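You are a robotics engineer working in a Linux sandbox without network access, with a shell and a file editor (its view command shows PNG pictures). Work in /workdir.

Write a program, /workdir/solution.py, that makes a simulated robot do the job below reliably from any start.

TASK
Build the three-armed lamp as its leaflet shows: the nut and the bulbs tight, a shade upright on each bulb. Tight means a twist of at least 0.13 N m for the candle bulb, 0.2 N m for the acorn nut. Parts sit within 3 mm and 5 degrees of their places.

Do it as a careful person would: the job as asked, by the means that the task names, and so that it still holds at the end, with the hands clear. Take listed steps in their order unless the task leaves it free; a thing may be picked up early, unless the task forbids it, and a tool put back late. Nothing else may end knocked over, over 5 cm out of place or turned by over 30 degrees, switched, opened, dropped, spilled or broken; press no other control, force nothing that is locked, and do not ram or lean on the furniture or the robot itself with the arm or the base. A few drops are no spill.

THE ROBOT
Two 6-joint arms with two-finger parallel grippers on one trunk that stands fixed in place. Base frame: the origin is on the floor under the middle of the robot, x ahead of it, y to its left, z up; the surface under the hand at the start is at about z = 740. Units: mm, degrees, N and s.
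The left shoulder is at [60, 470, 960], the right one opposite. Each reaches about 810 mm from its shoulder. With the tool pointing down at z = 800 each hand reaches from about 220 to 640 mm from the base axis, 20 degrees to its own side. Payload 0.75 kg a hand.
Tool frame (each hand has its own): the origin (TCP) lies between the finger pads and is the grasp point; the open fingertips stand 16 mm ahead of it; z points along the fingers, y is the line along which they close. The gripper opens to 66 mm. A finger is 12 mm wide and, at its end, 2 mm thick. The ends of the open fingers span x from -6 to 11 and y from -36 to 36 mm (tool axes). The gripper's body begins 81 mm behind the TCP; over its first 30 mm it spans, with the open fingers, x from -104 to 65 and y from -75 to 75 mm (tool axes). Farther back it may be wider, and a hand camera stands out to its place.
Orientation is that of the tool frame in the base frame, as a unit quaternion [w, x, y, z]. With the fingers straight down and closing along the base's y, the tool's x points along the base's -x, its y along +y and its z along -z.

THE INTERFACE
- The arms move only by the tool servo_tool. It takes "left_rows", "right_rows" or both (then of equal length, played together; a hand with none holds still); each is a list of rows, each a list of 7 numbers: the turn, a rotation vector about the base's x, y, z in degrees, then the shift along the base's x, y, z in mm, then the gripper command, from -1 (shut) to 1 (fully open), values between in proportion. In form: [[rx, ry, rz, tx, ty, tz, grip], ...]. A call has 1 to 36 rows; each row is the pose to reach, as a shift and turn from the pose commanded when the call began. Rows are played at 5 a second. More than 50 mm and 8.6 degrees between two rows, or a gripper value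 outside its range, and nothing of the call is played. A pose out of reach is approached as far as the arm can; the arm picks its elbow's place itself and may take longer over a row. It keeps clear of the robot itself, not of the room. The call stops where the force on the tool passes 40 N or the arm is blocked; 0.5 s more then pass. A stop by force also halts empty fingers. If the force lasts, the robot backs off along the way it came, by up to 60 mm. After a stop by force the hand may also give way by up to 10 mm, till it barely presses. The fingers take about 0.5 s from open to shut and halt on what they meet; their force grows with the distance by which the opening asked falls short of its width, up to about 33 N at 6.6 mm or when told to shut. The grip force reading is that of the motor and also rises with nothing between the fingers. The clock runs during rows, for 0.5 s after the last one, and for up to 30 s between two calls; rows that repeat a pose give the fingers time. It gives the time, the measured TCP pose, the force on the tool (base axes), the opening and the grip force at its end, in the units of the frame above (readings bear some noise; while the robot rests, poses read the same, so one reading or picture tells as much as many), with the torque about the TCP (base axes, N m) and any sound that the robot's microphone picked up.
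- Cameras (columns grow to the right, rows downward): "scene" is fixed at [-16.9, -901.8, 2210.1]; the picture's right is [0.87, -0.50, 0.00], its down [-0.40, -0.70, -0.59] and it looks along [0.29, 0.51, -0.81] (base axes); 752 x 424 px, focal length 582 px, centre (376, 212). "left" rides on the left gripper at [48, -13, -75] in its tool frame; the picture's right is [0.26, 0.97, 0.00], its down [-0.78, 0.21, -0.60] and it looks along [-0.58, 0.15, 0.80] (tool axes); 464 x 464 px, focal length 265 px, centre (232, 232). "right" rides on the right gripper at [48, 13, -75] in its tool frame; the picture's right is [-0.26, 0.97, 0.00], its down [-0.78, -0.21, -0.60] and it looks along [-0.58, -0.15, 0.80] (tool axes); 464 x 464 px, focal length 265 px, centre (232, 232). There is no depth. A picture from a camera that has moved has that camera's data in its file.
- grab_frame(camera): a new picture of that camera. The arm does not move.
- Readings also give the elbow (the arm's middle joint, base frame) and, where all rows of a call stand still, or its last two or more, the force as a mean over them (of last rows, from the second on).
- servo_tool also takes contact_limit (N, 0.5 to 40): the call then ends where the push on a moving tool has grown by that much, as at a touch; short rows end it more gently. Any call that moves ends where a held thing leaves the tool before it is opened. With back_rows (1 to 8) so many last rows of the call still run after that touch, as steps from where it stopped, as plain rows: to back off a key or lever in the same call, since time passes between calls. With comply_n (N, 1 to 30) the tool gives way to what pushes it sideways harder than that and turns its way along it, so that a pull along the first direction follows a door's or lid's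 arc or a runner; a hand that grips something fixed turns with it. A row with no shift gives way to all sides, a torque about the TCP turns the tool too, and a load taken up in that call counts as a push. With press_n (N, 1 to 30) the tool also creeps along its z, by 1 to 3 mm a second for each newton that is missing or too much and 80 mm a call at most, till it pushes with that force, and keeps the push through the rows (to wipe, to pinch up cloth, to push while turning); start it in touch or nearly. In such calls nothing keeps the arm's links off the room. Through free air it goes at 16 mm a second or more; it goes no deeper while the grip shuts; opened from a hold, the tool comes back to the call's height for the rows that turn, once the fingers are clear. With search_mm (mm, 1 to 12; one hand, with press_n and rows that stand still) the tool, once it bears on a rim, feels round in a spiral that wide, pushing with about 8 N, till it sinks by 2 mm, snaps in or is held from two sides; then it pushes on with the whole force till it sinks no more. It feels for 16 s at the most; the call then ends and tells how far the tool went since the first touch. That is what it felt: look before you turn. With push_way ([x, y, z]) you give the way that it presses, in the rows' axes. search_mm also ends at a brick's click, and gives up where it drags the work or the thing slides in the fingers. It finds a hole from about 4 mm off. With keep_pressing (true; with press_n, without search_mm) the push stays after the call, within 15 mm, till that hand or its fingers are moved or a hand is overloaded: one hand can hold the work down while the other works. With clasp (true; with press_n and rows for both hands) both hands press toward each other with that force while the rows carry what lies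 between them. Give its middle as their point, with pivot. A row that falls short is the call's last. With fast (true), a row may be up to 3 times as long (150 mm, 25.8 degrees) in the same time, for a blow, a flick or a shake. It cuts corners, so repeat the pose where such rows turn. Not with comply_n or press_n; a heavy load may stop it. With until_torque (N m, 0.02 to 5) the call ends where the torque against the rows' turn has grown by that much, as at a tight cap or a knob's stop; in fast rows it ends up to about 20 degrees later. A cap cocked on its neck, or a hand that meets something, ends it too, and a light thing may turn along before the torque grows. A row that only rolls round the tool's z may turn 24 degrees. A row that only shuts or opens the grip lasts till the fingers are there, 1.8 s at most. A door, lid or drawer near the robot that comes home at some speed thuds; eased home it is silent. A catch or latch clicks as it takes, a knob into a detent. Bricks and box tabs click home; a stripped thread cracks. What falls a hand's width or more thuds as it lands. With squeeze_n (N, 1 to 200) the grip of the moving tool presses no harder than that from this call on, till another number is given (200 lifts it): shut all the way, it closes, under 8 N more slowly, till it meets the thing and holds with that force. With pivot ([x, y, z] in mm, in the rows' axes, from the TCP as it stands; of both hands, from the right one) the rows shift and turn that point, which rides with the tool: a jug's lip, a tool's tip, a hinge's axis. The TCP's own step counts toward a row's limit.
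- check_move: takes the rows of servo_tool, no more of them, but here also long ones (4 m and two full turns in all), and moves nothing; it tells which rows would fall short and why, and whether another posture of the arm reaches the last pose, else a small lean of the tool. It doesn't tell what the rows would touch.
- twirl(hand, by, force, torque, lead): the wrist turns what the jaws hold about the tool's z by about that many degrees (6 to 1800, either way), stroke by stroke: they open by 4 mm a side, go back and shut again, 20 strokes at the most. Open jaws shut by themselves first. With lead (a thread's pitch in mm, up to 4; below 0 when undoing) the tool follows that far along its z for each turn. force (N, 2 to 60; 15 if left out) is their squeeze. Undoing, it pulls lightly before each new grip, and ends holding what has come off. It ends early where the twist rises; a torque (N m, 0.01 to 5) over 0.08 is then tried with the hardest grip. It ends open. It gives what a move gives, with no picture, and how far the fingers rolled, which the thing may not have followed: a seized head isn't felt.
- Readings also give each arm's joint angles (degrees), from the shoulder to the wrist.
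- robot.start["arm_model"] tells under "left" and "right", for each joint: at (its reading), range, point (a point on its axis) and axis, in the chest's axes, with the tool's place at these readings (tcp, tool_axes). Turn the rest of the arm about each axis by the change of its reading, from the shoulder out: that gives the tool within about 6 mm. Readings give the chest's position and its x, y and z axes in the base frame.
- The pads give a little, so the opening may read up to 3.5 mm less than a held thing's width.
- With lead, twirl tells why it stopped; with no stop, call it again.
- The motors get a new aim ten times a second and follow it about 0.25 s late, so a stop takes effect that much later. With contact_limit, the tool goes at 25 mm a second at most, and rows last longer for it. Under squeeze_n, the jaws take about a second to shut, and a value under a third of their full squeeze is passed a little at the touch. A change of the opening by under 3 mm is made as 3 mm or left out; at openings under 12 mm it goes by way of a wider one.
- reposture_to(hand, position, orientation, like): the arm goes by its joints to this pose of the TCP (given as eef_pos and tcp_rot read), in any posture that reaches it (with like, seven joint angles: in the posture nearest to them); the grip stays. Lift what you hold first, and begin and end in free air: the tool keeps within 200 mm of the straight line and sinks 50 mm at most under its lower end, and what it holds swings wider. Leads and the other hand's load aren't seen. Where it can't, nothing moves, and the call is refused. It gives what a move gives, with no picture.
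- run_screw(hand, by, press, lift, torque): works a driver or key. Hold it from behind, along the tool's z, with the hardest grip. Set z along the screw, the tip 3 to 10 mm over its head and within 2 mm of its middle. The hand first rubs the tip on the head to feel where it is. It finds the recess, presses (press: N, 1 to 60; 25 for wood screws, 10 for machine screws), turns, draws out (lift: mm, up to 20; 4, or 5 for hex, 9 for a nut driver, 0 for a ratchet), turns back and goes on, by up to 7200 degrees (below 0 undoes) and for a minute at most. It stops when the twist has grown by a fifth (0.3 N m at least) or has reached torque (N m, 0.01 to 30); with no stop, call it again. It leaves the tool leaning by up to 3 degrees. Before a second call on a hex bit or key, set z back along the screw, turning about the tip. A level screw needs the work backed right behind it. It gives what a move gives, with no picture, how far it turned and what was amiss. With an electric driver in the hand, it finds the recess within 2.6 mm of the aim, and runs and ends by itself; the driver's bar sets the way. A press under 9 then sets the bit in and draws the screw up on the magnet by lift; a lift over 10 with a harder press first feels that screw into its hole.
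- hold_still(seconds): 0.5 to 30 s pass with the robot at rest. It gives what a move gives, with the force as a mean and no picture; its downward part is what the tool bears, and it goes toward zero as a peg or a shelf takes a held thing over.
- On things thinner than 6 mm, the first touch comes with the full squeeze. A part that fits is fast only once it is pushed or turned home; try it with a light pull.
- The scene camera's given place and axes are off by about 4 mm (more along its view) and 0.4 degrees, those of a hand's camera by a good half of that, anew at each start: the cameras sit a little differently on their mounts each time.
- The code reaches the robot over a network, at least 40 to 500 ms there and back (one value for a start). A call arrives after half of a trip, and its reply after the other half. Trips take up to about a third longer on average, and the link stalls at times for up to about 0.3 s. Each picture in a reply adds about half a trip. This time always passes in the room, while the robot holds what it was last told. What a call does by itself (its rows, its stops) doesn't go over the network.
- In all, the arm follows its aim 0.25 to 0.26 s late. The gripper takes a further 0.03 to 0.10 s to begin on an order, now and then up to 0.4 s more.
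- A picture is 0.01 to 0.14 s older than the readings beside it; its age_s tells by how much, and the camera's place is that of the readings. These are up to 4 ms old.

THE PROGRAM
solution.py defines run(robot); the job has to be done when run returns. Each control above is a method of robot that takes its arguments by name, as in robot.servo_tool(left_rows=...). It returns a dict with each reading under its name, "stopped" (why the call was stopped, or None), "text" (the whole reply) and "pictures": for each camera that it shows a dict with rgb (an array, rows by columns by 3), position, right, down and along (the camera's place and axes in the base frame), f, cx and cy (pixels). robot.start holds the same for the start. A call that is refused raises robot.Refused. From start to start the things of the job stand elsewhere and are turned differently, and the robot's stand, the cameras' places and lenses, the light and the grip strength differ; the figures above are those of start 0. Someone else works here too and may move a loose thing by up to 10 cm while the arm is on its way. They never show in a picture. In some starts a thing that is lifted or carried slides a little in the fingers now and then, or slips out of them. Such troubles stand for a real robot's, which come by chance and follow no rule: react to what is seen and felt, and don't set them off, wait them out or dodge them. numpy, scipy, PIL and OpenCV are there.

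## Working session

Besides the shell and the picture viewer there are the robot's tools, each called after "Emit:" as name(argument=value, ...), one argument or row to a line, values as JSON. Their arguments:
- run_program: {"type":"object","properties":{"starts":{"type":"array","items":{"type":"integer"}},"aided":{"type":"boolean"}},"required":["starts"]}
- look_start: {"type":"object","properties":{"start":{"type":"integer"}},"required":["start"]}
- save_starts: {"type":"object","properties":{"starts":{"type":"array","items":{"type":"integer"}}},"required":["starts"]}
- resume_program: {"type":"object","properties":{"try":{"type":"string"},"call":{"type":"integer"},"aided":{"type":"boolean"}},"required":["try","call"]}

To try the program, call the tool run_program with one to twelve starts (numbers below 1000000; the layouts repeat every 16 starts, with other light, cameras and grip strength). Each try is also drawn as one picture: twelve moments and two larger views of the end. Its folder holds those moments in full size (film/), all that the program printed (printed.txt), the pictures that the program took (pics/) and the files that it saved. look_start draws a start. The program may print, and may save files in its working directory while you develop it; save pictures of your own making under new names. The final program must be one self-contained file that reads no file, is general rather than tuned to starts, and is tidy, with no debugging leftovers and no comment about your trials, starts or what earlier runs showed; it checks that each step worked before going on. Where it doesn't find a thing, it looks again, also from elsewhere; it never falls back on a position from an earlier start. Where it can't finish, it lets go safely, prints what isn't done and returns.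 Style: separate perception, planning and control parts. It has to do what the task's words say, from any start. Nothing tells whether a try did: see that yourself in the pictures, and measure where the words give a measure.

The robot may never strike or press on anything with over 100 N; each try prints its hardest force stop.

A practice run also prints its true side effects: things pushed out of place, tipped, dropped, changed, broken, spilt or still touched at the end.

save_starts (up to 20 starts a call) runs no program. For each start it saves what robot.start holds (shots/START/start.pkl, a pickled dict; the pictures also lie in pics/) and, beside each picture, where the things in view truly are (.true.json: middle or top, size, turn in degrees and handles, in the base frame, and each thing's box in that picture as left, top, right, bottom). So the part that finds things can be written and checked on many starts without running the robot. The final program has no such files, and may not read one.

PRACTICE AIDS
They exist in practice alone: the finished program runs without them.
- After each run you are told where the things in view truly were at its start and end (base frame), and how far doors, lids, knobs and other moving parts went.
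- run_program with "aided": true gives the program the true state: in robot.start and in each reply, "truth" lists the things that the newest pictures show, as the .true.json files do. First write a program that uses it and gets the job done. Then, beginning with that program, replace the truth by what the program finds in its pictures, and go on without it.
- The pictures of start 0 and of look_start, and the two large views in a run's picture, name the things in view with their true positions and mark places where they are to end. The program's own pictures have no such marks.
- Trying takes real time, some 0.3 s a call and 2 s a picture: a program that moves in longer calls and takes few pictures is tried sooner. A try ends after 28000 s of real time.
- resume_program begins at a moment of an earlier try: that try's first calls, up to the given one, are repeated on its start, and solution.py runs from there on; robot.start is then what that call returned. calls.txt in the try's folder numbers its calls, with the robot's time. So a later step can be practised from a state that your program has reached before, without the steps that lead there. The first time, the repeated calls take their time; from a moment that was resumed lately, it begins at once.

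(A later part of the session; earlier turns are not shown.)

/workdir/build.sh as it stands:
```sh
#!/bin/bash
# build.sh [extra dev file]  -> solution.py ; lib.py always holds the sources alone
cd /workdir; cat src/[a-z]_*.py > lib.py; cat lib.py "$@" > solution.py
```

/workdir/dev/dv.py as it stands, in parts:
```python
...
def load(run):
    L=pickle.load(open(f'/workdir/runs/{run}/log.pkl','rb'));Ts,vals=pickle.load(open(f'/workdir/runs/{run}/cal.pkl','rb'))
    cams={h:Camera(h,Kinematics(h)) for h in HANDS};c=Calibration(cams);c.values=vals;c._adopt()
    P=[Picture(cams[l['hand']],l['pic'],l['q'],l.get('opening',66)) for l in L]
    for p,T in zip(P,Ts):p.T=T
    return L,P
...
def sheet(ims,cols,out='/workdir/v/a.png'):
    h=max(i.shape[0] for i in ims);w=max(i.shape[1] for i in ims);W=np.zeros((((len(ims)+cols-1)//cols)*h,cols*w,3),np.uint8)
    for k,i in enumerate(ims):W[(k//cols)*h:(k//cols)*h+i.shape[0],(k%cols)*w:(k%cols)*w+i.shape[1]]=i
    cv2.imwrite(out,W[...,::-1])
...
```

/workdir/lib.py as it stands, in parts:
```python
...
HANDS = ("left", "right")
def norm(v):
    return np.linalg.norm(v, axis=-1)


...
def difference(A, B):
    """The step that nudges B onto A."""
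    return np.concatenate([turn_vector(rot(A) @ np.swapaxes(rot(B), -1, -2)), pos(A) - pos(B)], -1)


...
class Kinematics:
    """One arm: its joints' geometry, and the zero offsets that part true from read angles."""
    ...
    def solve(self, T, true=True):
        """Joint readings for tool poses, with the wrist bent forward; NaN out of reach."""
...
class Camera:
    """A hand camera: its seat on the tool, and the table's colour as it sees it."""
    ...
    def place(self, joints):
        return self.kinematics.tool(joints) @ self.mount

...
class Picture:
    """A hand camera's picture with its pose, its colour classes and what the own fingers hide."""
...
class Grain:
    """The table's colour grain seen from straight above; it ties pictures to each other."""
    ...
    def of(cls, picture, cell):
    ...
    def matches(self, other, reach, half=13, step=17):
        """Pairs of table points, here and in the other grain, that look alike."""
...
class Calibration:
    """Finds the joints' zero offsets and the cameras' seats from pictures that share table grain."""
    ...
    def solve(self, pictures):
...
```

Emit:
run_program(
  starts=[0,1,2,3,5,6,7,8,9,10,11,12],
  aided=true,
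)

```text
start 0: the program ran to its end; ended at 33 s after 49 calls; force stops 0; side effects: none; picture: runs/006_start0/film.png
truly, at the start (base frame, mm): lamp column middle [606.0, 124.0, 807.0], turned -113.0 degrees; lamp arm middle [530.0, 464.0, 783.0], turned -55.0 degrees; candle sleeve middle [296.0, 211.0, 764.0], turned -42.0 degrees; small red shade middle [623.0, -115.0, 778.0], turned -82.0 degrees; lamp arm middle [576.0, 317.0, 805.0], turned 88.0 degrees; candle sleeve middle [456.0, -384.0, 764.0], turned 7.0 degrees; small red shade middle [629.0, -294.0, 778.0], turned 100.0 degrees; lamp arm middle [685.0, 353.0, 764.0], turned -56.0 degrees; candle sleeve middle [497.0, -339.0, 764.0], turned -107.0 degrees; small red shade middle [494.0, -183.0, 778.0], turned -180.0 degrees; column cover middle [392.0, -29.0, 748.0], turned -32.0 degrees; candle bulb middle [382.0, 61.0, 757.0], turned -60.0 degrees; candle bulb middle [293.0, 332.0, 757.0], turned -178.0 degrees; candle bulb middle [359.0, 187.0, 757.0], turned -37.0 degrees; acorn nut middle [577.0, -14.0, 753.0], turned 85.0 degrees; sleeve board middle [370.0, -185.0, 753.0], turned -90.0 degrees
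truly, at the end (base frame, mm): lamp column middle [606.0, 124.0, 807.0], turned -113.0 degrees; lamp arm middle [530.0, 464.0, 783.0], turned -55.0 degrees; candle sleeve middle [296.0, 211.0, 764.0], turned -42.0 degrees; small red shade middle [623.0, -115.0, 778.0], turned -82.0 degrees; lamp arm middle [576.0, 317.0, 805.0], turned 88.0 degrees; candle sleeve middle [456.0, -384.0, 764.0], turned 7.0 degrees; small red shade middle [629.0, -294.0, 778.0], turned 100.0 degrees; lamp arm middle [685.0, 353.0, 764.0], turned -56.0 degrees; candle sleeve middle [497.0, -339.0, 764.0], turned -107.0 degrees; small red shade middle [494.0, -183.0, 778.0], turned -180.0 degrees; column cover middle [392.0, -29.0, 748.0], turned -32.0 degrees; candle bulb middle [382.0, 61.0, 757.0], turned -60.0 degrees; candle bulb middle [293.0, 332.0, 757.0], turned -178.0 degrees; candle bulb middle [359.0, 187.0, 757.0], turned -37.0 degrees; acorn nut middle [577.0, -14.0, 753.0], turned 85.0 degrees; bulb rack middle [385.0, 340.0, 751.0], turned -90.0 degrees
2.2 [ 0.39 -0.35  0.23 -0.18 -0.11  1.16] [ 0.12 -0.46  0.12  0.19  0.05  0.58] []
4.9 [ 0.26  0.51 -0.03 -1.02  0.08  0.84] [ 0.03  0.67 -0.22 -0.72  0.17  0.67] []
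8.2 [ 0.64  0.78 -0.53 -0.71  2.05  0.39] [ 0.9   0.6  -0.33 -1.05  2.05  0.79] []
11.4 [ 0.42  0.67 -1.12 -1.86  1.78  1.38] [ 0.73  1.16 -2.11 -2.    2.31  1.85] []
16.9 [ 0.64  3.26 -3.81 -1.45  2.81  2.16] [ 0.72  2.18 -2.29 -1.49  1.79  1.68] []
20.7 [-0.35  0.47 -0.22  1.15  1.66  0.75] [ 0.49  0.55  0.46 -0.54 -1.    1.15] []
29.9 [ 0.51  1.15 -3.65 -0.25  5.67 -1.17] [-1.29  0.96 -1.91  1.39  1.85 -1.04] []
32.0 [-0.1  -0.54 -0.    0.67  0.1  -0.72] [ 0.11  0.6  -1.8   1.34  2.43 -0.99] []
time 51.79012155532837

start 1: the program ran to its end; ended at 49 s after 39 calls; force stops 0; side effects: none; picture: runs/006_start1/film.png
truly, at the start (base frame, mm): lamp column middle [505.0, 13.0, 807.0], turned -94.0 degrees; lamp arm middle [528.0, 184.0, 783.0], turned -24.0 degrees; candle sleeve middle [316.0, -235.0, 764.0], turned 45.0 degrees; small red shade middle [642.0, -167.0, 778.0], turned -176.0 degrees; lamp arm middle [580.0, 317.0, 805.0], turned 97.0 degrees; candle sleeve middle [464.0, -120.0, 764.0], turned -47.0 degrees; small red shade middle [540.0, -443.0, 778.0], turned 126.0 degrees; lamp arm middle [759.0, 443.0, 756.0], turned -34.0 degrees; candle sleeve middle [364.0, -337.0, 764.0], turned 42.0 degrees; small red shade middle [489.0, -287.0, 778.0], turned -90.0 degrees; column cover middle [359.0, 71.0, 748.0], turned 79.0 degrees; candle bulb middle [422.0, 173.0, 757.0], turned -72.0 degrees; candle bulb middle [311.0, 360.0, 757.0], turned -27.0 degrees; candle bulb middle [388.0, 503.0, 757.0], turned 140.0 degrees; acorn nut middle [643.0, 126.0, 753.0], turned -116.0 degrees; sleeve board middle [370.0, -185.0, 753.0], turned -90.0 degrees
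truly, at the end (base frame, mm): lamp column middle [505.0, 13.0, 807.0], turned -94.0 degrees; lamp arm middle [528.0, 184.0, 783.0], turned -24.0 degrees; candle sleeve middle [316.0, -235.0, 764.0], turned 45.0 degrees; small red shade middle [642.0, -167.0, 778.0], turned -176.0 degrees; lamp arm middle [580.0, 317.0, 805.0], turned 97.0 degrees; candle sleeve middle [464.0, -120.0, 764.0], turned -47.0 degrees; small red shade middle [540.0, -443.0, 778.0], turned 126.0 degrees; lamp arm middle [759.0, 443.0, 756.0], turned -34.0 degrees; candle sleeve middle [364.0, -337.0, 764.0], turned 42.0 degrees; small red shade middle [489.0, -287.0, 778.0], turned -90.0 degrees; column cover middle [359.0, 71.0, 748.0], turned 79.0 degrees; candle bulb middle [422.0, 173.0, 757.0], turned -72.0 degrees; candle bulb middle [311.0, 360.0, 757.0], turned -27.0 degrees; candle bulb middle [388.0, 503.0, 757.0], turned 140.0 degrees; acorn nut middle [643.0, 126.0, 753.0], turned -116.0 degrees; bulb rack middle [385.0, 340.0, 751.0], turned -90.0 degrees
4.3 [-0.25 -0.04  0.17 -1.35  0.43  0.49] [-0.22 -0.55  0.39  0.35  0.09  0.41] []
7.9 [-0.19  1.64 -1.69 -1.15  2.14  0.56] [-0.06  0.4  -0.1  -0.71  0.37  0.36] []
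16.0 [-0.11  1.46 -2.22  1.49  3.56 -2.09] [ 0.75  0.52 -0.2  -1.01  1.88  0.33] []
24.0 [ 0.34  0.23 -1.11 -1.36  0.23  2.35] [ 0.58  1.4  -2.47 -2.14  2.58  1.84] []
27.4 [ 0.35  1.24 -0.61  0.12  0.03  0.32] [ 0.68  1.93 -1.53 -1.56  1.5   1.7 ] []
31.7 [ 0.22  0.76 -1.88  0.55  1.37  1.24] [ 0.21  0.45  0.69 -0.49 -0.99  0.97] []
40.8 [ 0.34  1.38 -2.6  -0.48  3.18 -0.44] [-1.04  0.49 -1.29  1.24  1.43 -0.68] []
47.8 [ 1.73  0.35 -1.67 -1.04  2.96  0.8 ] [-0.8   0.82 -1.81  1.42  2.39 -1.56] []
time 60.87716293334961

start 2: the program ran to its end; ended at 50 s after 33 calls; force stops 0; side effects: none; picture: runs/006_start2/film.png
truly, at the start (base frame, mm): lamp column middle [520.0, 12.0, 807.0], turned 90.0 degrees; lamp arm middle [391.0, 282.0, 805.0], turned 97.0 degrees; candle sleeve middle [417.0, -371.0, 764.0], turned -25.0 degrees; small red shade middle [352.0, -25.0, 778.0], turned -36.0 degrees; lamp arm middle [457.0, 290.0, 805.0], turned 97.0 degrees; candle sleeve middle [347.0, -149.0, 764.0], turned -77.0 degrees; small red shade middle [566.0, -372.0, 778.0], turned -6.0 degrees; lamp arm middle [489.0, 397.0, 763.0], turned -111.0 degrees; candle sleeve middle [358.0, -228.0, 764.0], turned 19.0 degrees; small red shade middle [308.0, -436.0, 778.0], turned -155.0 degrees; column cover middle [217.0, 12.0, 748.0], turned -135.0 degrees; candle bulb middle [466.0, 159.0, 757.0], turned 109.0 degrees; candle bulb middle [292.0, 468.0, 757.0], turned -121.0 degrees; candle bulb middle [370.0, 126.0, 757.0], turned 52.0 degrees; acorn nut middle [414.0, -171.0, 753.0], turned 115.0 degrees; sleeve board middle [270.0, -235.0, 753.0], turned -90.0 degrees
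truly, at the end (base frame, mm): lamp column middle [520.0, 12.0, 807.0], turned 90.0 degrees; lamp arm middle [391.0, 282.0, 805.0], turned 97.0 degrees; candle sleeve middle [417.0, -371.0, 764.0], turned -25.0 degrees; small red shade middle [352.0, -25.0, 778.0], turned -36.0 degrees; lamp arm middle [457.0, 290.0, 805.0], turned 97.0 degrees; candle sleeve middle [347.0, -149.0, 764.0], turned -77.0 degrees; small red shade middle [566.0, -372.0, 778.0], turned -6.0 degrees; lamp arm middle [489.0, 397.0, 763.0], turned -111.0 degrees; candle sleeve middle [358.0, -228.0, 764.0], turned 19.0 degrees; small red shade middle [308.0, -436.0, 778.0], turned -155.0 degrees; column cover middle [217.0, 12.0, 748.0], turned -135.0 degrees; candle bulb middle [466.0, 159.0, 757.0], turned 109.0 degrees; candle bulb middle [292.0, 468.0, 757.0], turned -121.0 degrees; candle bulb middle [370.0, 126.0, 757.0], turned 52.0 degrees; acorn nut middle [414.0, -171.0, 753.0], turned 115.0 degrees; bulb rack middle [285.0, 290.0, 751.0], turned -90.0 degrees
2.6 [ 0.03  0.68 -0.1   0.33  0.08  0.91] [ 0.19 -0.48  1.21 -0.03 -0.44  0.34] []
6.9 [ 0.17  0.19 -0.28 -0.89  0.19  0.92] [ 0.36  0.56 -0.08 -1.06 -0.09  0.82] []
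12.0 [ 0.85  0.46 -0.37 -1.48  2.1   0.63] [ 0.65  0.86 -0.52 -0.7   1.95  0.33] []
21.6 [ 0.57  1.41 -2.89 -2.04  2.72  2.08] [ 0.65  1.51 -2.31 -1.71  2.31  1.45] []
25.7 [ 0.12  1.23 -0.78  0.08  0.33  0.44] [ 0.39  2.3  -1.7  -1.22  1.81  1.52] []
30.9 [ 0.17  1.11 -2.14  0.46  1.6   1.89] [ 0.39  0.58  0.46 -0.79 -1.21  1.36] []
43.4 [ 0.26  1.36 -2.66 -0.5   3.23 -0.53] [-1.04  0.66 -1.5   1.35  1.2  -0.92] []
47.2 [-0.52 -0.58  0.04  0.57  0.06 -1.02] [-0.43  0.73 -1.81  1.37  2.11 -1.14] []
time 61.41797184944153

start 3: the program ran to its end; ended at 41 s after 29 calls; force stops 0; side effects: none; picture: runs/006_start3/film.png
truly, at the start (base frame, mm): lamp column middle [591.0, 63.0, 807.0], turned 172.0 degrees; lamp arm middle [436.0, 28.0, 783.0], turned 79.0 degrees; candle sleeve middle [300.0, -165.0, 764.0], turned -40.0 degrees; small red shade middle [662.0, -156.0, 778.0], turned -25.0 degrees; lamp arm middle [413.0, 127.0, 757.0], turned 8.0 degrees; candle sleeve middle [361.0, -221.0, 753.0], turned 100.0 degrees; small red shade middle [633.0, -342.0, 778.0], turned 180.0 degrees; lamp arm middle [652.0, 392.0, 773.0], turned -94.0 degrees; candle sleeve middle [312.0, -278.0, 764.0], turned -43.0 degrees; small red shade middle [484.0, -372.0, 778.0], turned 18.0 degrees; column cover middle [506.0, -104.0, 748.0], turned 51.0 degrees; candle bulb middle [303.0, 177.0, 757.0], turned 122.0 degrees; candle bulb middle [303.0, 262.0, 757.0], turned 149.0 degrees; candle bulb middle [484.0, 473.0, 757.0], turned 2.0 degrees; acorn nut middle [529.0, 199.0, 753.0], turned 162.0 degrees; sleeve board middle [411.0, -202.0, 753.0], turned -81.0 degrees
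truly, at the end (base frame, mm): lamp column middle [591.0, 63.0, 807.0], turned 172.0 degrees; lamp arm middle [436.0, 28.0, 783.0], turned 79.0 degrees; candle sleeve middle [300.0, -165.0, 764.0], turned -40.0 degrees; small red shade middle [662.0, -156.0, 778.0], turned -25.0 degrees; lamp arm middle [413.0, 127.0, 757.0], turned 8.0 degrees; candle sleeve middle [361.0, -221.0, 753.0], turned 100.0 degrees; small red shade middle [633.0, -342.0, 778.0], turned 180.0 degrees; lamp arm middle [652.0, 392.0, 773.0], turned -94.0 degrees; candle sleeve middle [312.0, -278.0, 764.0], turned -43.0 degrees; small red shade middle [484.0, -372.0, 778.0], turned 18.0 degrees; column cover middle [506.0, -104.0, 748.0], turned 51.0 degrees; candle bulb middle [303.0, 177.0, 757.0], turned 122.0 degrees; candle bulb middle [303.0, 262.0, 757.0], turned 149.0 degrees; candle bulb middle [484.0, 473.0, 757.0], turned 2.0 degrees; acorn nut middle [529.0, 199.0, 753.0], turned 162.0 degrees; bulb rack middle [385.0, 340.0, 751.0], turned -90.0 degrees
2.5 [-0.19  0.71 -0.05  0.69  0.26  0.16] [-0.05 -0.63  0.23 -0.03 -0.04  0.69] []
6.4 [ 0.11  0.07 -0.35 -0.83  0.31  0.87] [ 0.12  0.45 -0.06 -0.77  0.08  0.62] []
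11.0 [ 0.72  0.41 -0.5  -1.45  1.92  0.87] [ 0.55  0.6  -0.47 -0.75  2.14  0.27] []
19.7 [ 0.71  1.22 -2.9  -2.18  2.7   2.28] [ 0.65  1.22 -2.23 -2.08  2.31  1.68] []
23.5 [ 0.11  1.22 -0.72  0.34  0.33  0.28] [ 0.5   2.36 -1.94 -1.34  1.63  1.65] []
28.3 [ 0.04  1.17 -2.02  0.46  1.62  1.25] [ 0.34  0.58  0.71 -0.57 -1.04  1.38] []
35.5 [-0.23  1.49 -2.31 -0.59  2.74 -0.77] [-1.    0.38 -1.45  1.27  1.7  -0.65] []
39.0 [ 1.2   0.03 -1.81 -0.81  2.93  0.21] [-0.69  0.65 -1.68  1.6   2.46 -1.37] []
time 56.13618040084839

start 5: the program ran to its end; ended at 37 s after 37 calls; force stops 0; side effects: none; picture: runs/006_start5/film.png
truly, at the start (base frame, mm): lamp column middle [466.0, 77.0, 807.0], turned 178.0 degrees; lamp arm middle [508.0, 343.0, 805.0], turned 70.0 degrees; candle sleeve middle [390.0, -324.0, 764.0], turned 154.0 degrees; small red shade middle [609.0, -153.0, 778.0], turned 13.0 degrees; lamp arm middle [570.0, 320.0, 805.0], turned 70.0 degrees; candle sleeve middle [617.0, 20.0, 764.0], turned 120.0 degrees; small red shade middle [682.0, -345.0, 778.0], turned -16.0 degrees; lamp arm middle [415.0, 491.0, 783.0], turned -160.0 degrees; candle sleeve middle [569.0, -274.0, 764.0], turned -145.0 degrees; small red shade middle [480.0, -250.0, 778.0], turned -90.0 degrees; column cover middle [443.0, -146.0, 748.0], turned 130.0 degrees; candle bulb middle [363.0, 193.0, 757.0], turned -79.0 degrees; candle bulb middle [316.0, 305.0, 757.0], turned -125.0 degrees; candle bulb middle [627.0, 161.0, 757.0], turned -66.0 degrees; acorn nut middle [446.0, -68.0, 753.0], turned -37.0 degrees; sleeve board middle [370.0, -185.0, 753.0], turned -90.0 degrees
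truly, at the end (base frame, mm): lamp column middle [466.0, 77.0, 807.0], turned 178.0 degrees; lamp arm middle [508.0, 343.0, 805.0], turned 70.0 degrees; candle sleeve middle [390.0, -324.0, 764.0], turned 154.0 degrees; small red shade middle [609.0, -153.0, 778.0], turned 13.0 degrees; lamp arm middle [570.0, 320.0, 805.0], turned 70.0 degrees; candle sleeve middle [617.0, 20.0, 764.0], turned 120.0 degrees; small red shade middle [682.0, -345.0, 778.0], turned -16.0 degrees; lamp arm middle [415.0, 491.0, 783.0], turned -160.0 degrees; candle sleeve middle [569.0, -274.0, 764.0], turned -145.0 degrees; small red shade middle [480.0, -250.0, 778.0], turned -90.0 degrees; column cover middle [443.0, -146.0, 748.0], turned 130.0 degrees; candle bulb middle [363.0, 193.0, 757.0], turned -79.0 degrees; candle bulb middle [316.0, 305.0, 757.0], turned -125.0 degrees; candle bulb middle [627.0, 161.0, 757.0], turned -66.0 degrees; acorn nut middle [446.0, -68.0, 753.0], turned -37.0 degrees; bulb rack middle [385.0, 340.0, 751.0], turned -90.0 degrees
2.4 [ 0.11 -0.45  0.03  0.53 -0.03  0.62] [ 0.17 -0.43  0.32  0.18 -0.37  0.79] []
5.3 [-0.07  0.23 -0.15 -0.38  0.12  0.13] [ 0.2   0.56 -0.46 -1.15  0.4   0.89] []
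8.9 [ 0.7   0.51 -0.29 -1.18  1.62  0.32] [ 0.93  0.94 -0.98 -1.21  2.49  0.73] []
12.2 [ 0.64  0.81 -1.26 -2.26  1.68  1.41] [ 0.61  1.71 -2.97 -1.97  2.63  1.54] []
18.1 [ 0.88  2.03 -1.88 -1.65  1.29  1.68] [-0.14  1.39 -0.64  0.64  0.32  0.52] []
21.8 [ 0.3   0.28  0.98 -0.33 -1.15  0.73] [ 0.15  1.47 -1.97  0.21  1.61  2.16] []
31.3 [-0.98  0.74 -1.73  1.24  1.83 -0.8 ] [-0.86  0.39 -2.23  0.54  3.11 -2.54] []
36.8 [-0.36  0.84 -1.92  1.11  2.64 -1.16] [ 0.39 -0.11 -0.24  0.66  0.46 -0.41] []
time 51.473429441452026

start 6: the program ran to its end; ended at 42 s after 41 calls; force stops 0; side effects: none; picture: runs/006_start6/film.png
truly, at the start (base frame, mm): lamp column middle [607.0, 159.0, 807.0], turned -166.0 degrees; lamp arm middle [531.0, 454.0, 800.0], turned 107.0 degrees; candle sleeve middle [459.0, 215.0, 764.0], turned -132.0 degrees; small red shade middle [545.0, -24.0, 778.0], turned 17.0 degrees; lamp arm middle [334.0, 262.0, 783.0], turned -132.0 degrees; candle sleeve middle [306.0, -45.0, 764.0], turned -67.0 degrees; small red shade middle [625.0, -245.0, 778.0], turned -104.0 degrees; lamp arm middle [618.0, 477.0, 771.0], turned -120.0 degrees; candle sleeve middle [430.0, -94.0, 764.0], turned 35.0 degrees; small red shade middle [447.0, -332.0, 778.0], turned 6.0 degrees; column cover middle [444.0, 283.0, 748.0], turned 170.0 degrees; candle bulb middle [521.0, 584.0, 757.0], turned 156.0 degrees; candle bulb middle [533.0, 327.0, 757.0], turned 127.0 degrees; candle bulb middle [303.0, 407.0, 757.0], turned 64.0 degrees; acorn nut middle [452.0, 99.0, 753.0], turned 52.0 degrees; sleeve board middle [370.0, -85.0, 753.0], turned -90.0 degrees
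truly, at the end (base frame, mm): lamp column middle [607.0, 159.0, 807.0], turned -166.0 degrees; lamp arm middle [531.0, 454.0, 800.0], turned 107.0 degrees; candle sleeve middle [459.0, 215.0, 764.0], turned -132.0 degrees; small red shade middle [545.0, -24.0, 778.0], turned 17.0 degrees; lamp arm middle [334.0, 262.0, 783.0], turned -132.0 degrees; candle sleeve middle [306.0, -45.0, 764.0], turned -67.0 degrees; small red shade middle [625.0, -245.0, 778.0], turned -104.0 degrees; lamp arm middle [618.0, 477.0, 771.0], turned -120.0 degrees; candle sleeve middle [430.0, -94.0, 764.0], turned 35.0 degrees; small red shade middle [447.0, -332.0, 778.0], turned 6.0 degrees; column cover middle [444.0, 283.0, 748.0], turned 170.0 degrees; candle bulb middle [521.0, 584.0, 757.0], turned 156.0 degrees; candle bulb middle [533.0, 327.0, 757.0], turned 127.0 degrees; candle bulb middle [303.0, 407.0, 757.0], turned 64.0 degrees; acorn nut middle [452.0, 99.0, 753.0], turned 52.0 degrees; bulb rack middle [385.0, 440.0, 751.0], turned -90.0 degrees
2.4 [ 0.13  0.58  0.05  0.4  -0.34  0.61] [-0.24 -0.48  0.17  0.37  0.27  0.36] []
5.4 [-0.01  0.37 -0.3  -0.7   0.04  0.76] [-0.05  0.51  0.02 -0.57 -0.07  0.51] []
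9.0 [ 0.89  0.81 -1.31 -1.34  2.88  0.23] [ 0.72  0.23  0.23 -1.42  1.46  0.89] []
15.8 [ 1.01  0.98 -1.72 -2.4   1.95  2.04] [ 0.56  1.14 -1.99 -2.01  2.    1.46] []
18.8 [-0.33  1.95 -2.06  0.9   1.03  0.21] [ 0.72  2.03 -2.11 -1.7   1.84  2.05] []
29.4 [ 0.18  1.49 -3.42  0.35  2.2   2.32] [-0.23  1.46 -1.5   1.12  2.03  0.92] []
35.8 [-0.58  0.59 -1.21  0.39  1.79 -1.17] [ 0.34  1.04 -2.87 -0.51  4.83 -1.24] []
41.6 [ 0.14  0.79 -1.67  0.22  2.49 -0.96] [ 0.33 -0.16 -0.38  0.65  0.52 -0.19] []
time 60.03111720085144

start 7: the program ran to its end; ended at 33 s after 30 calls; force stops 0; side effects: none; picture: runs/006_start7/film.png
truly, at the start (base frame, mm): lamp column middle [611.0, 57.0, 807.0], turned -88.0 degrees; lamp arm middle [317.0, 470.0, 783.0], turned 80.0 degrees; candle sleeve middle [314.0, -197.0, 764.0], turned -29.0 degrees; small red shade middle [613.0, -195.0, 778.0], turned -100.0 degrees; lamp arm middle [477.0, 148.0, 758.0], turned 0.0 degrees; candle sleeve middle [354.0, -54.0, 764.0], turned 130.0 degrees; small red shade middle [606.0, -375.0, 778.0], turned -167.0 degrees; lamp arm middle [719.0, 385.0, 756.0], turned 134.0 degrees; candle sleeve middle [419.0, -138.0, 776.0], turned -50.0 degrees; small red shade middle [418.0, -382.0, 778.0], turned -15.0 degrees; column cover middle [473.0, 166.0, 748.0], turned -123.0 degrees; candle bulb middle [635.0, 438.0, 757.0], turned -139.0 degrees; candle bulb middle [502.0, 477.0, 757.0], turned -166.0 degrees; candle bulb middle [429.0, 42.0, 757.0], turned -111.0 degrees; acorn nut middle [493.0, -127.0, 753.0], turned -97.0 degrees; sleeve board middle [397.0, -119.0, 753.0], turned -93.0 degrees
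truly, at the end (base frame, mm): lamp column middle [611.0, 57.0, 807.0], turned -88.0 degrees; lamp arm middle [317.0, 470.0, 783.0], turned 80.0 degrees; candle sleeve middle [314.0, -197.0, 764.0], turned -29.0 degrees; small red shade middle [613.0, -195.0, 778.0], turned -100.0 degrees; lamp arm middle [477.0, 148.0, 758.0], turned 0.0 degrees; candle sleeve middle [354.0, -54.0, 764.0], turned 130.0 degrees; small red shade middle [606.0, -375.0, 778.0], turned -167.0 degrees; lamp arm middle [719.0, 385.0, 756.0], turned 134.0 degrees; candle sleeve middle [419.0, -138.0, 776.0], turned -50.0 degrees; small red shade middle [418.0, -382.0, 778.0], turned -15.0 degrees; column cover middle [473.0, 166.0, 748.0], turned -123.0 degrees; candle bulb middle [635.0, 438.0, 757.0], turned -139.0 degrees; candle bulb middle [502.0, 477.0, 757.0], turned -166.0 degrees; candle bulb middle [429.0, 42.0, 757.0], turned -111.0 degrees; acorn nut middle [493.0, -127.0, 753.0], turned -97.0 degrees; bulb rack middle [385.0, 340.0, 751.0], turned -90.0 degrees
2.2 [-0.09  0.83 -0.22  0.67  0.04  0.57] [ 0.09 -0.43  0.09  0.15 -0.1   0.75] []
5.3 [ 0.    0.52 -0.77 -0.58  0.58  0.72] [ 0.1   0.41 -0.01 -0.6   0.03  0.69] []
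8.9 [ 0.74  0.76 -1.1  -0.98  2.5   0.14] [ 0.8   0.5   0.01 -1.51  1.68  0.86] []
15.8 [ 0.76  1.71 -3.61 -2.18  3.07  2.11] [ 0.57  0.75 -1.3  -1.68  1.82  1.55] []
18.9 [-0.12  1.38 -0.65  0.55  0.12  0.14] [ 0.62  1.94 -1.47 -1.66  1.38  1.71] []
23.6 [ 0.01  1.46 -2.23  0.39  1.67  2.  ] [ 0.29  0.39  0.67 -0.57 -1.02  1.11] []
30.1 [-0.27  1.27 -2.27 -0.54  2.98 -0.39] [-1.04  0.88 -1.64  1.35  1.49 -0.79] []
32.5 [ 1.31  0.18 -1.69 -1.02  2.69  0.98] [-0.15  0.74 -1.6   1.24  2.31 -0.9 ] []
time 43.57236313819885

start 8: the program ran to its end; ended at 44 s after 37 calls; force stops 0; side effects: none; picture: runs/006_start8/film.png
truly, at the start (base frame, mm): lamp column middle [487.0, 8.0, 807.0], turned -95.0 degrees; lamp arm middle [444.0, 269.0, 805.0], turned 90.0 degrees; candle sleeve middle [533.0, -288.0, 764.0], turned -101.0 degrees; small red shade middle [573.0, -167.0, 778.0], turned 64.0 degrees; lamp arm middle [510.0, 269.0, 805.0], turned 90.0 degrees; candle sleeve middle [313.0, -81.0, 764.0], turned 45.0 degrees; small red shade middle [538.0, -428.0, 778.0], turned 93.0 degrees; lamp arm middle [512.0, 136.0, 783.0], turned -14.0 degrees; candle sleeve middle [367.0, -382.0, 764.0], turned 70.0 degrees; small red shade middle [431.0, -292.0, 778.0], turned -92.0 degrees; column cover middle [454.0, -133.0, 748.0], turned -178.0 degrees; candle bulb middle [409.0, 415.0, 757.0], turned 35.0 degrees; candle bulb middle [570.0, 411.0, 757.0], turned -34.0 degrees; candle bulb middle [635.0, -3.0, 757.0], turned 174.0 degrees; acorn nut middle [343.0, -18.0, 753.0], turned -97.0 degrees; sleeve board middle [320.0, -235.0, 753.0], turned -90.0 degrees
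truly, at the end (base frame, mm): lamp column middle [487.0, 8.0, 807.0], turned -95.0 degrees; lamp arm middle [444.0, 269.0, 805.0], turned 90.0 degrees; candle sleeve middle [533.0, -288.0, 764.0], turned -101.0 degrees; small red shade middle [573.0, -167.0, 778.0], turned 64.0 degrees; lamp arm middle [510.0, 269.0, 805.0], turned 90.0 degrees; candle sleeve middle [313.0, -81.0, 764.0], turned 45.0 degrees; small red shade middle [538.0, -428.0, 778.0], turned 93.0 degrees; lamp arm middle [512.0, 136.0, 783.0], turned -14.0 degrees; candle sleeve middle [367.0, -382.0, 764.0], turned 70.0 degrees; small red shade middle [431.0, -292.0, 778.0], turned -92.0 degrees; column cover middle [454.0, -133.0, 748.0], turned -178.0 degrees; candle bulb middle [409.0, 415.0, 757.0], turned 35.0 degrees; candle bulb middle [570.0, 411.0, 757.0], turned -34.0 degrees; candle bulb middle [635.0, -3.0, 757.0], turned 174.0 degrees; acorn nut middle [343.0, -18.0, 753.0], turned -97.0 degrees; bulb rack middle [335.0, 290.0, 751.0], turned -90.0 degrees
2.3 [ 0.06  0.93 -0.47  0.25  0.37  0.84] [ 0.13 -0.45  0.8  -0.14 -0.21  1.08] []
5.8 [ 0.06  0.51 -0.64 -0.91  0.51  0.86] [ 0.25  0.59 -0.49 -1.15  0.4   0.94] []
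9.9 [ 0.75  0.75 -1.07 -1.16  2.47  0.68] [ 0.62  1.04 -1.23 -0.82  2.73  0.35] []
17.8 [ 0.77  1.58 -3.28 -2.21  2.97  2.18] [ 0.6   1.59 -2.93 -1.8   2.89  1.84] []
25.1 [-0.12  1.52 -0.85  0.75  0.05  0.01] [-0.06  1.8  -1.58  0.41  0.77  0.38] []
29.4 [ 0.15  1.23 -2.32  0.42  1.72  1.8 ] [ 0.2   1.6  -2.06  0.49  1.38  1.97] []
36.3 [-0.02  1.43 -2.47 -0.98  3.04 -0.37] [-0.01  1.54 -2.36 -0.86  2.84 -0.3 ] []
39.2 [ 1.23  0.4  -1.93 -1.34  2.86  0.71] [ 1.69  0.39 -1.84 -1.16  2.91  1.11] []
time 57.90086889266968

start 9: the program ran to its end; ended at 38 s after 34 calls; force stops 0; side effects: none; picture: runs/006_start9/film.png
truly, at the start (base frame, mm): lamp column middle [578.0, 5.0, 807.0], turned -100.0 degrees; lamp arm middle [427.0, -38.0, 783.0], turned 90.0 degrees; candle sleeve middle [355.0, 122.0, 764.0], turned -10.0 degrees; small red shade middle [577.0, -231.0, 778.0], turned -103.0 degrees; lamp arm middle [508.0, 372.0, 758.0], turned -151.0 degrees; candle sleeve middle [443.0, -214.0, 764.0], turned 168.0 degrees; small red shade middle [621.0, -408.0, 778.0], turned 76.0 degrees; lamp arm middle [583.0, 248.0, 768.0], turned 153.0 degrees; candle sleeve middle [510.0, -440.0, 764.0], turned -55.0 degrees; small red shade middle [378.0, -429.0, 778.0], turned -2.0 degrees; column cover middle [329.0, -22.0, 748.0], turned 123.0 degrees; candle bulb middle [328.0, 335.0, 789.0], turned -87.0 degrees; candle bulb middle [363.0, 480.0, 757.0], turned 18.0 degrees; candle bulb middle [378.0, 63.0, 757.0], turned 104.0 degrees; acorn nut middle [259.0, 108.0, 753.0], turned -108.0 degrees; sleeve board middle [320.0, -235.0, 753.0], turned -90.0 degrees
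truly, at the end (base frame, mm): lamp column middle [578.0, 5.0, 807.0], turned -100.0 degrees; lamp arm middle [427.0, -38.0, 783.0], turned 90.0 degrees; candle sleeve middle [355.0, 122.0, 764.0], turned -10.0 degrees; small red shade middle [577.0, -231.0, 778.0], turned -103.0 degrees; lamp arm middle [508.0, 372.0, 758.0], turned -151.0 degrees; candle sleeve middle [443.0, -214.0, 764.0], turned 168.0 degrees; small red shade middle [621.0, -408.0, 778.0], turned 76.0 degrees; lamp arm middle [583.0, 248.0, 768.0], turned 153.0 degrees; candle sleeve middle [510.0, -440.0, 764.0], turned -55.0 degrees; small red shade middle [378.0, -429.0, 778.0], turned -2.0 degrees; column cover middle [329.0, -22.0, 748.0], turned 123.0 degrees; candle bulb middle [328.0, 335.0, 789.0], turned -87.0 degrees; candle bulb middle [363.0, 480.0, 757.0], turned 18.0 degrees; candle bulb middle [378.0, 63.0, 757.0], turned 104.0 degrees; acorn nut middle [259.0, 108.0, 753.0], turned -108.0 degrees; bulb rack middle [331.0, 269.0, 751.0], turned -87.0 degrees
2.2 [ 0.22  1.09 -0.84  0.2   0.28  1.28] [-0.33 -0.54  1.12 -0.42 -0.55  0.63] []
5.4 [ 0.03  0.36 -0.7  -0.65  0.36  0.65] [ 0.26  0.78 -0.62 -1.22  0.43  0.97] []
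9.2 [ 0.9   0.89 -1.23 -1.53  2.64  0.59] [ 0.62  1.27 -1.7  -0.23  3.07 -0.47] []
16.2 [ 0.74  2.   -4.37 -2.38  3.53  2.6 ] [ 0.55  2.12 -3.76 -1.45  3.25  1.8 ] []
22.9 [ 0.24  1.14 -0.2   0.52 -0.23  0.37] [-0.08  1.87 -1.56  0.29  0.87  0.5 ] []
26.9 [ 0.19  0.96 -2.    0.53  1.71  1.48] [ 0.17  1.67 -2.52  0.25  1.67  1.95] []
34.4 [-0.06  1.34 -2.38 -0.66  2.8  -0.56] [-0.37  1.12 -2.2  -0.62  2.86 -0.89] []
37.0 [ 1.35  0.03 -1.46 -1.13  2.53  0.94] [ 0.54  0.55 -1.98 -0.7   2.42  0.08] []
time 49.261834383010864

start 10: the program ran to its end; ended at 34 s after 29 calls; force stops 0; side effects: none; picture: runs/006_start10/film.png
truly, at the start (base frame, mm): lamp column middle [463.0, 240.0, 807.0], turned -9.0 degrees; lamp arm middle [684.0, 440.0, 783.0], turned -79.0 degrees; candle sleeve middle [580.0, 0.0, 764.0], turned 34.0 degrees; small red shade middle [623.0, -99.0, 778.0], turned -163.0 degrees; lamp arm middle [487.0, 490.0, 760.0], turned 11.0 degrees; candle sleeve middle [323.0, -91.0, 764.0], turned -66.0 degrees; small red shade middle [637.0, -282.0, 778.0], turned 89.0 degrees; lamp arm middle [583.0, 101.0, 756.0], turned -67.0 degrees; candle sleeve middle [492.0, 50.0, 764.0], turned -134.0 degrees; small red shade middle [479.0, -88.0, 778.0], turned -176.0 degrees; column cover middle [360.0, 42.0, 748.0], turned 5.0 degrees; candle bulb middle [306.0, 458.0, 757.0], turned -11.0 degrees; candle bulb middle [301.0, 281.0, 757.0], turned 169.0 degrees; candle bulb middle [358.0, 119.0, 757.0], turned -62.0 degrees; acorn nut middle [438.0, 107.0, 753.0], turned -164.0 degrees; sleeve board middle [370.0, -85.0, 753.0], turned -90.0 degrees
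truly, at the end (base frame, mm): lamp column middle [463.0, 240.0, 807.0], turned -9.0 degrees; lamp arm middle [684.0, 440.0, 783.0], turned -79.0 degrees; candle sleeve middle [580.0, 0.0, 764.0], turned 34.0 degrees; small red shade middle [623.0, -99.0, 778.0], turned -163.0 degrees; lamp arm middle [487.0, 490.0, 760.0], turned 11.0 degrees; candle sleeve middle [323.0, -91.0, 764.0], turned -66.0 degrees; small red shade middle [637.0, -282.0, 778.0], turned 89.0 degrees; lamp arm middle [583.0, 101.0, 756.0], turned -67.0 degrees; candle sleeve middle [492.0, 50.0, 764.0], turned -134.0 degrees; small red shade middle [479.0, -88.0, 778.0], turned -176.0 degrees; column cover middle [360.0, 42.0, 748.0], turned 5.0 degrees; candle bulb middle [306.0, 458.0, 757.0], turned -11.0 degrees; candle bulb middle [301.0, 281.0, 757.0], turned 169.0 degrees; candle bulb middle [358.0, 119.0, 757.0], turned -62.0 degrees; acorn nut middle [438.0, 107.0, 753.0], turned -164.0 degrees; bulb rack middle [385.0, 440.0, 751.0], turned -90.0 degrees
2.3 [ 0.14 -0.27  0.23  0.22 -0.24  0.53] [ 0.03  0.56  0.15  0.29 -0.1   0.7 ] []
5.5 [ 0.01  0.72 -0.31 -0.79  0.32  0.69] [ 0.07  0.33 -0.15 -0.75  0.02  0.73] []
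9.3 [ 0.86  0.45 -0.03 -1.03  1.81  0.58] [ 0.9   0.68 -0.87 -1.03  2.39  0.11] []
16.5 [ 0.81  1.64 -2.96 -1.92  2.54  1.97] [ 0.7   0.76 -1.6  -1.97  2.29  1.55] []
19.7 [-0.19  1.25 -0.17  0.59 -0.15 -0.08] [ 0.83  2.04 -1.86 -1.63  1.79  1.73] []
23.7 [-0.06  1.16 -2.37  0.29  1.79  1.64] [ 0.49  0.52  0.52 -0.45 -1.16  1.58] []
30.3 [-0.53  1.2  -2.1  -0.85  2.77 -0.65] [-1.28  0.74 -1.97  1.4   1.98 -1.18] []
32.8 [ 0.76  0.15 -1.48 -1.    2.38  0.42] [ 0.2   0.65 -1.94  1.44  3.05 -0.8 ] []
time 50.63842153549194

start 11: the program ran to its end; ended at 36 s after 37 calls; force stops 0; side effects: none; picture: runs/006_start11/film.png
truly, at the start (base frame, mm): lamp column middle [536.0, 32.0, 807.0], turned -179.0 degrees; lamp arm middle [484.0, 478.0, 783.0], turned 7.0 degrees; candle sleeve middle [311.0, -259.0, 764.0], turned 52.0 degrees; small red shade middle [638.0, -195.0, 778.0], turned 68.0 degrees; lamp arm middle [597.0, 221.0, 764.0], turned -20.0 degrees; candle sleeve middle [508.0, -91.0, 764.0], turned -99.0 degrees; small red shade middle [543.0, -419.0, 778.0], turned -143.0 degrees; lamp arm middle [545.0, 395.0, 766.0], turned -72.0 degrees; candle sleeve middle [315.0, -52.0, 764.0], turned -87.0 degrees; small red shade middle [478.0, -260.0, 778.0], turned -84.0 degrees; column cover middle [344.0, 54.0, 748.0], turned 72.0 degrees; candle bulb middle [352.0, 436.0, 789.0], turned -94.0 degrees; candle bulb middle [459.0, 186.0, 757.0], turned 80.0 degrees; candle bulb middle [352.0, 139.0, 757.0], turned -68.0 degrees; acorn nut middle [307.0, -100.0, 753.0], turned -93.0 degrees; sleeve board middle [370.0, -185.0, 753.0], turned -90.0 degrees
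truly, at the end (base frame, mm): lamp column middle [536.0, 32.0, 807.0], turned -179.0 degrees; lamp arm middle [484.0, 478.0, 783.0], turned 7.0 degrees; candle sleeve middle [311.0, -259.0, 764.0], turned 52.0 degrees; small red shade middle [638.0, -195.0, 778.0], turned 68.0 degrees; lamp arm middle [597.0, 221.0, 764.0], turned -20.0 degrees; candle sleeve middle [508.0, -91.0, 764.0], turned -99.0 degrees; small red shade middle [543.0, -419.0, 778.0], turned -143.0 degrees; lamp arm middle [545.0, 395.0, 766.0], turned -72.0 degrees; candle sleeve middle [315.0, -52.0, 764.0], turned -87.0 degrees; small red shade middle [478.0, -260.0, 778.0], turned -84.0 degrees; column cover middle [344.0, 54.0, 748.0], turned 72.0 degrees; candle bulb middle [352.0, 436.0, 789.0], turned -94.0 degrees; candle bulb middle [459.0, 186.0, 757.0], turned 80.0 degrees; candle bulb middle [352.0, 139.0, 757.0], turned -68.0 degrees; acorn nut middle [307.0, -100.0, 753.0], turned -93.0 degrees; bulb rack middle [348.0, 370.0, 751.0], turned -94.0 degrees
2.4 [-0.04  0.75 -0.33  0.32  0.08  0.65] [ 0.27 -0.69  1.3   0.18 -0.81  0.28] []
5.1 [ 0.11  0.15 -0.25 -0.52  0.17  0.53] [ 0.16  0.71 -0.27 -1.11  0.08  0.77] []
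8.5 [ 0.84  0.65 -0.96 -1.68  2.66  0.76] [ 0.73  0.98 -0.91 -0.92  2.49  0.43] []
14.8 [ 0.7   1.29 -2.82 -2.3   2.81  2.15] [ 0.58  1.63 -2.94 -1.93  2.9   2.06] []
20.4 [ 0.01  1.65 -1.48  0.55  0.48  0.39] [ 0.05  1.4  -0.74  0.64  0.23  0.01] []
23.9 [ 0.    1.2  -2.14  0.6   1.75  1.42] [ 0.09  1.29 -2.02  0.42  1.73  1.5 ] []
33.2 [-0.03  1.52 -2.75 -0.9   3.31 -0.63] [ 0.12  1.43 -2.2  -0.74  2.84 -0.25] []
35.4 [-0.22 -0.97  0.26  0.58  0.11 -1.09] [ 1.01  0.2  -1.52 -0.91  2.29  0.25] []
time 51.956417083740234

start 12: the program ran to its end; ended at 45 s after 35 calls; force stops 0; side effects: none; picture: runs/006_start12/film.png
truly, at the start (base frame, mm): lamp column middle [463.0, -27.0, 807.0], turned -94.0 degrees; lamp arm middle [374.0, 273.0, 805.0], turned 95.0 degrees; candle sleeve middle [476.0, -301.0, 764.0], turned 6.0 degrees; small red shade middle [569.0, -181.0, 778.0], turned 6.0 degrees; lamp arm middle [440.0, 279.0, 805.0], turned 95.0 degrees; candle sleeve middle [311.0, 70.0, 764.0], turned 144.0 degrees; small red shade middle [619.0, -357.0, 778.0], turned -5.0 degrees; lamp arm middle [561.0, 322.0, 784.0], turned 51.0 degrees; candle sleeve middle [217.0, -171.0, 764.0], turned 158.0 degrees; small red shade middle [413.0, -408.0, 778.0], turned 91.0 degrees; column cover middle [387.0, -220.0, 748.0], turned 122.0 degrees; candle bulb middle [367.0, 506.0, 757.0], turned 10.0 degrees; candle bulb middle [400.0, 418.0, 757.0], turned 101.0 degrees; candle bulb middle [596.0, 67.0, 757.0], turned 30.0 degrees; acorn nut middle [364.0, 87.0, 753.0], turned 75.0 degrees; arm rack middle [440.0, 273.0, 767.0], turned 95.0 degrees
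truly, at the end (base frame, mm): lamp column middle [463.0, -27.0, 807.0], turned -94.0 degrees; lamp arm middle [374.0, 273.0, 805.0], turned 95.0 degrees; candle sleeve middle [476.0, -301.0, 764.0], turned 6.0 degrees; small red shade middle [569.0, -181.0, 778.0], turned 6.0 degrees; lamp arm middle [440.0, 279.0, 805.0], turned 95.0 degrees; candle sleeve middle [311.0, 70.0, 764.0], turned 144.0 degrees; small red shade middle [619.0, -357.0, 778.0], turned -5.0 degrees; lamp arm middle [561.0, 322.0, 784.0], turned 51.0 degrees; candle sleeve middle [217.0, -171.0, 764.0], turned 158.0 degrees; small red shade middle [413.0, -408.0, 778.0], turned 91.0 degrees; column cover middle [387.0, -220.0, 748.0], turned 122.0 degrees; candle bulb middle [367.0, 506.0, 757.0], turned 10.0 degrees; candle bulb middle [400.0, 418.0, 757.0], turned 101.0 degrees; candle bulb middle [596.0, 67.0, 757.0], turned 30.0 degrees; acorn nut middle [364.0, 87.0, 753.0], turned 75.0 degrees; bulb rack middle [285.0, 290.0, 751.0], turned -90.0 degrees
2.5 [-0.07  0.88 -0.64  0.44  0.34  0.62] [ 0.09 -0.37  0.26  0.16 -0.19  0.29] []
6.2 [ 0.12  0.02 -0.18 -0.93  0.12  0.89] [ 0.02  0.57 -0.2  -0.84  0.18  0.81] []
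10.6 [ 0.88  0.43 -0.41 -1.55  1.92  0.65] [ 0.68  0.53 -0.15 -0.82  1.92  0.25] []
18.8 [ 0.76  1.39 -3.13 -2.45  2.92  2.42] [ 0.7   0.63 -0.62 -1.77  1.4   1.31] []
22.3 [ 0.07  1.49 -0.73  0.53  0.03  0.19] [ 0.66  2.12 -1.71 -1.45  1.57  1.57] []
26.9 [ 0.14  1.39 -2.29  0.55  1.81  1.58] [ 0.37  0.55  0.73 -0.43 -1.04  0.7 ] []
36.0 [ 0.04  1.39 -2.57 -0.74  3.1  -0.37] [-1.55  0.68 -1.46  1.36  1.24 -1.35] []
43.2 [ 1.62  0.29 -1.91 -1.11  3.17  0.79] [-0.23  0.39 -1.46  1.38  2.11 -1.27] []
time 58.335506439208984
```

```bash
cd /workdir; ls runs; cat runs/006_start0/probe.txt | cut -c1-420; tail -n 1 runs/006*/printed.txt | grep time
```

```text
002_start0
003_start4
004_start4
005_start4
005_start8
006_start0
006_start1
006_start10
006_start11
006_start12
006_start2
006_start3
006_start5
006_start6
006_start7
006_start8
006_start9
-60 0 765 left hand would fall short: row 1, 2, 11, 12, 13, 14, 15, 16, 17, 18, 19, 20, 21 (row 1: the arm is stretched; short by 39.0 mm and 6.0 degrees; no clear posture reaches the last pose from here)
-60 0 850 left hand would fall short: row 1, 2 (row 1: the arm is stretched; short by 39.0 mm and 6.0 degrees; another posture of the arm reaches the last pose)
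-60 90 765 left hand would fall short: row 1, 2, 10, 11, 12, 13, 14, 15, 16, 17, 18, 19, 20, 21 (row 1: the arm is stretched; short by 43.0 mm and 12.0 degrees; no clear posture reaches the last pose from here)
-60 90 850 left hand would fall short: row 1, 2 (row 1: the arm is stretched; short by 43.0 mm and 12.0 degrees; another posture of the arm reaches the last pose)
0 0 765 left hand would fall short: row 11, 12, 13, 14, 15, 16, 17, 18, 19, 20, 21 (row 11: the arm would meet the robot's body; short by 11.0 mm and 0.0 degrees; no clear posture reaches the last pose from here)
0 0 850 every row is in reach
0 90 765 left hand would fall short: row 10, 11, 12, 13, 14, 15, 16, 17, 18, 19, 20, 21 (row 10: the arm would meet the robot's body; short by 14.0 mm and 0.0 degrees; no clear posture reaches the last pose from here)
0 90 850 every row is in reach
120 0 765 left hand would fall short: row 11, 12, 13, 14, 15, 16, 17, 18, 19, 20, 21 (row 11: the arm would meet the robot's body; short by 11.0 mm and 0.0 degrees; no clear posture reaches the last pose from here)
120 0 850 every row is in reach
120 90 765 left hand would fall short: row 10, 11, 12, 13, 14, 15, 16, 17, 18, 19, 20, 21 (row 10: the arm would meet the robot's body; short by 14.0 mm and 0.0 degrees; no clear posture reaches the last pose from here)
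120 90 850 every row is in reach
250 0 765 left hand would fall short: row 11, 12, 13, 14, 15, 16, 17, 18, 19, 20, 21 (row 11: the arm would meet the robot's body; short by 11.0 mm and 0.0 degrees; no clear posture reaches the last pose from here)
250 0 850 every row is in reach
250 90 765 left hand would fall short: row 10, 11, 12, 13, 14, 15, 16, 17, 18, 19, 20, 21 (row 10: the arm would meet the robot's body; short by 14.0 mm and 0.0 degrees; no clear posture reaches the last pose from here)
250 90 850 every row is in reach
time 51.79012155532837
time 60.87716293334961
time 50.63842153549194
time 51.956417083740234
time 58.335506439208984
time 61.41797184944153
time 56.13618040084839
time 51.473429441452026
time 60.03111720085144
time 43.57236313819885
time 57.90086889266968
time 49.261834383010864
```

```bash
cd /workdir
sed -i 's/TRUNK = .*/TRUNK = Shape("trunk", [box(DARK, (-200, 180), (-620, 620), (500, 832))], gap=200.0)/' src/c_parts.py; ./build.sh
grep servo runs/006_start2/calls.txt | cut -c1-90 | head -20
cat >> dev/dv.py <<'E'
def truth_of(n):
    import json,glob
    out=[]
    for f in glob.glob(f'/workdir/shots/{n%16}/pics/*.true.json')+glob.glob(f'/workdir/runs/006_start{n%16}/pics/*.true.json')+glob.glob(f'/workdir/runs/007_start{n%16}/pics/*.true.json'):
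        for t in json.load(open(f))['things']:
            if not any(t['name']==o['name'] and norm(np.subtract(t['centre'],o['centre']))<15 for o in out):out.append(t)
    return out
E
cat > dev/cal6.py <<'E'
from dev.dv import *
for r in sys.argv[1:]:
    L=pickle.load(open(f'runs/{r}/log.pkl','rb'))
    cams={h:Camera(h,Kinematics(h)) for h in HANDS}
    P=[Picture(cams[l['hand']],l['pic'],l['q'],66) for l in L]
    c=Calibration(cams);t=time.time();c.solve(P)
    E=np.array([difference(p.T,p.camera.place(p.joints)) for p in P])
    print(r,round(time.time()-t,1),c.values[:,:6].ravel(),'rms',np.sqrt((E**2).mean(0)),'patches',min(len(Grain.of(p,1.5).matches(c.grain,3)) for p in P))
    pickle.dump(([p.T for p in P],c.values),open(f'runs/{r}/cal.pkl','wb'))
print(c.doubt)
E
export OMP_NUM_THREADS=1 OPENBLAS_NUM_THREADS=1; python -m dev.cal6 006_start{0,1,2,3,5,6} > /tmp/a & python -m dev.cal6 006_start{7,8,9,10,11,12} >/tmp/b; wait; cat /tmp/a /tmp/b | sed 's/  */ /g'
python - <<'E'
from dev.dv import *
L,P=load('006_start9');sheet([p.rgb for p in P[::2]]+[p.rgb for p in P[1::2]],4)
E
```

```text
1 2.6 s servo_tool
4 6.9 s servo_tool
7 12.0 s servo_tool
10 16.8 s servo_tool
11 18.0 s servo_tool
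12 19.2 s servo_tool
13 20.4 s servo_tool
14 21.6 s servo_tool
17 25.7 s servo_tool
20 30.9 s servo_tool
23 38.6 s servo_tool
24 39.8 s servo_tool
25 40.9 s servo_tool
26 42.1 s servo_tool
27 43.4 s servo_tool
30 47.2 s servo_tool
006_start0 6.1 [ 0.51 -0.16 0.42 -3.14 2.3 3.38 0.14 0.09 -0.24 0.82 0.97 2.44] rms [0.07 0.09 0.03 0.28 0.13 0.25] patches 99
006_start1 5.8 [ 1.17 0.06 -0.13 -2.91 -1. -0.75 0.71 0.34 -0.49 -2.22 -0.17 3.98] rms [0.34 0.08 0.03 0.31 0.31 0.42] patches 90
006_start2 6.2 [ 0.05 0.04 -0.05 0.45 -0.08 -1.48 -0.48 -0.03 0.08 0.84 0.76 -2.86] rms [0.04 0.02 0.03 0.12 0.1 0.11] patches 117
006_start3 6.1 [-0.12 -0.08 0.11 2.05 -0.03 -0.33 0.1 0.02 0.08 -2.62 2.78 5.03] rms [0.09 0.08 0.03 0.18 0.17 0.21] patches 80
006_start5 6.0 [-0. 0.03 0.11 0.28 0.59 -1.23 -0.01 0.12 -0.13 -0.05 1.08 -1.08] rms [0.05 0.03 0.02 0.08 0.17 0.21] patches 89
006_start6 5.5 [ 0.49 -0.18 0.37 1.83 -2.64 1.86 0.1 0.24 -0.36 -3.24 3.24 0.26] rms [0.1 0.1 0.05 0.17 0.15 0.27] patches 69
[[0.04 0.05 0.08 0.03 0.04 0.3 0.03 0.03 0.3 0.26 0.33 0.31]
 [0.04 0.05 0.08 0.03 0.05 0.3 0.03 0.03 0.3 0.26 0.32 0.31]]
006_start7 6.4 [ 0.94 0.5 -0.84 -2.89 1.68 0.66 -0.69 0.05 -0.08 2.52 0.13 -1.37] rms [0.16 0.08 0.03 0.14 0.12 0.29] patches 94
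006_start8 6.4 [-0.72 -0.02 0.07 3.08 -1.26 0.74 0.07 0.08 -0.32 -1.09 0.82 -0.41] rms [0.1 0.05 0.03 0.15 0.22 0.3 ] patches 119
006_start9 5.6 [-0.34 -0.12 0.37 1.73 -1.12 -0.47 -0.36 -0.06 0.16 0.31 0.75 -2.07] rms [0.05 0.04 0.03 0.23 0.19 0.16] patches 115
006_start10 5.2 [ 0.83 0.32 -0.55 0.09 0.56 2.48 -0.67 -0.1 0.39 -0.91 2.8 0.14] rms [0.1 0.05 0.04 0.22 0.14 0.21] patches 62
006_start11 5.8 [-0.41 -0.12 0.13 2.08 -1.25 1.06 0.81 -0.11 0.22 -3.47 -0.64 -2.1 ] rms [0.1 0.07 0.03 0.25 0.23 0.46] patches 84
006_start12 6.5 [-0.77 0.12 -0.09 1.97 0.76 1.44 0.34 -0.17 0.33 -1.04 -0.05 0.43] rms [0.08 0.06 0.02 0.17 0.15 0.2 ] patches 144
[[0.04 0.05 0.07 0.03 0.04 0.3 0.03 0.03 0.3 0.25 0.31 0.29]
 [0.04 0.05 0.07 0.03 0.04 0.3 0.03 0.03 0.3 0.24 0.3 0.29]]
```

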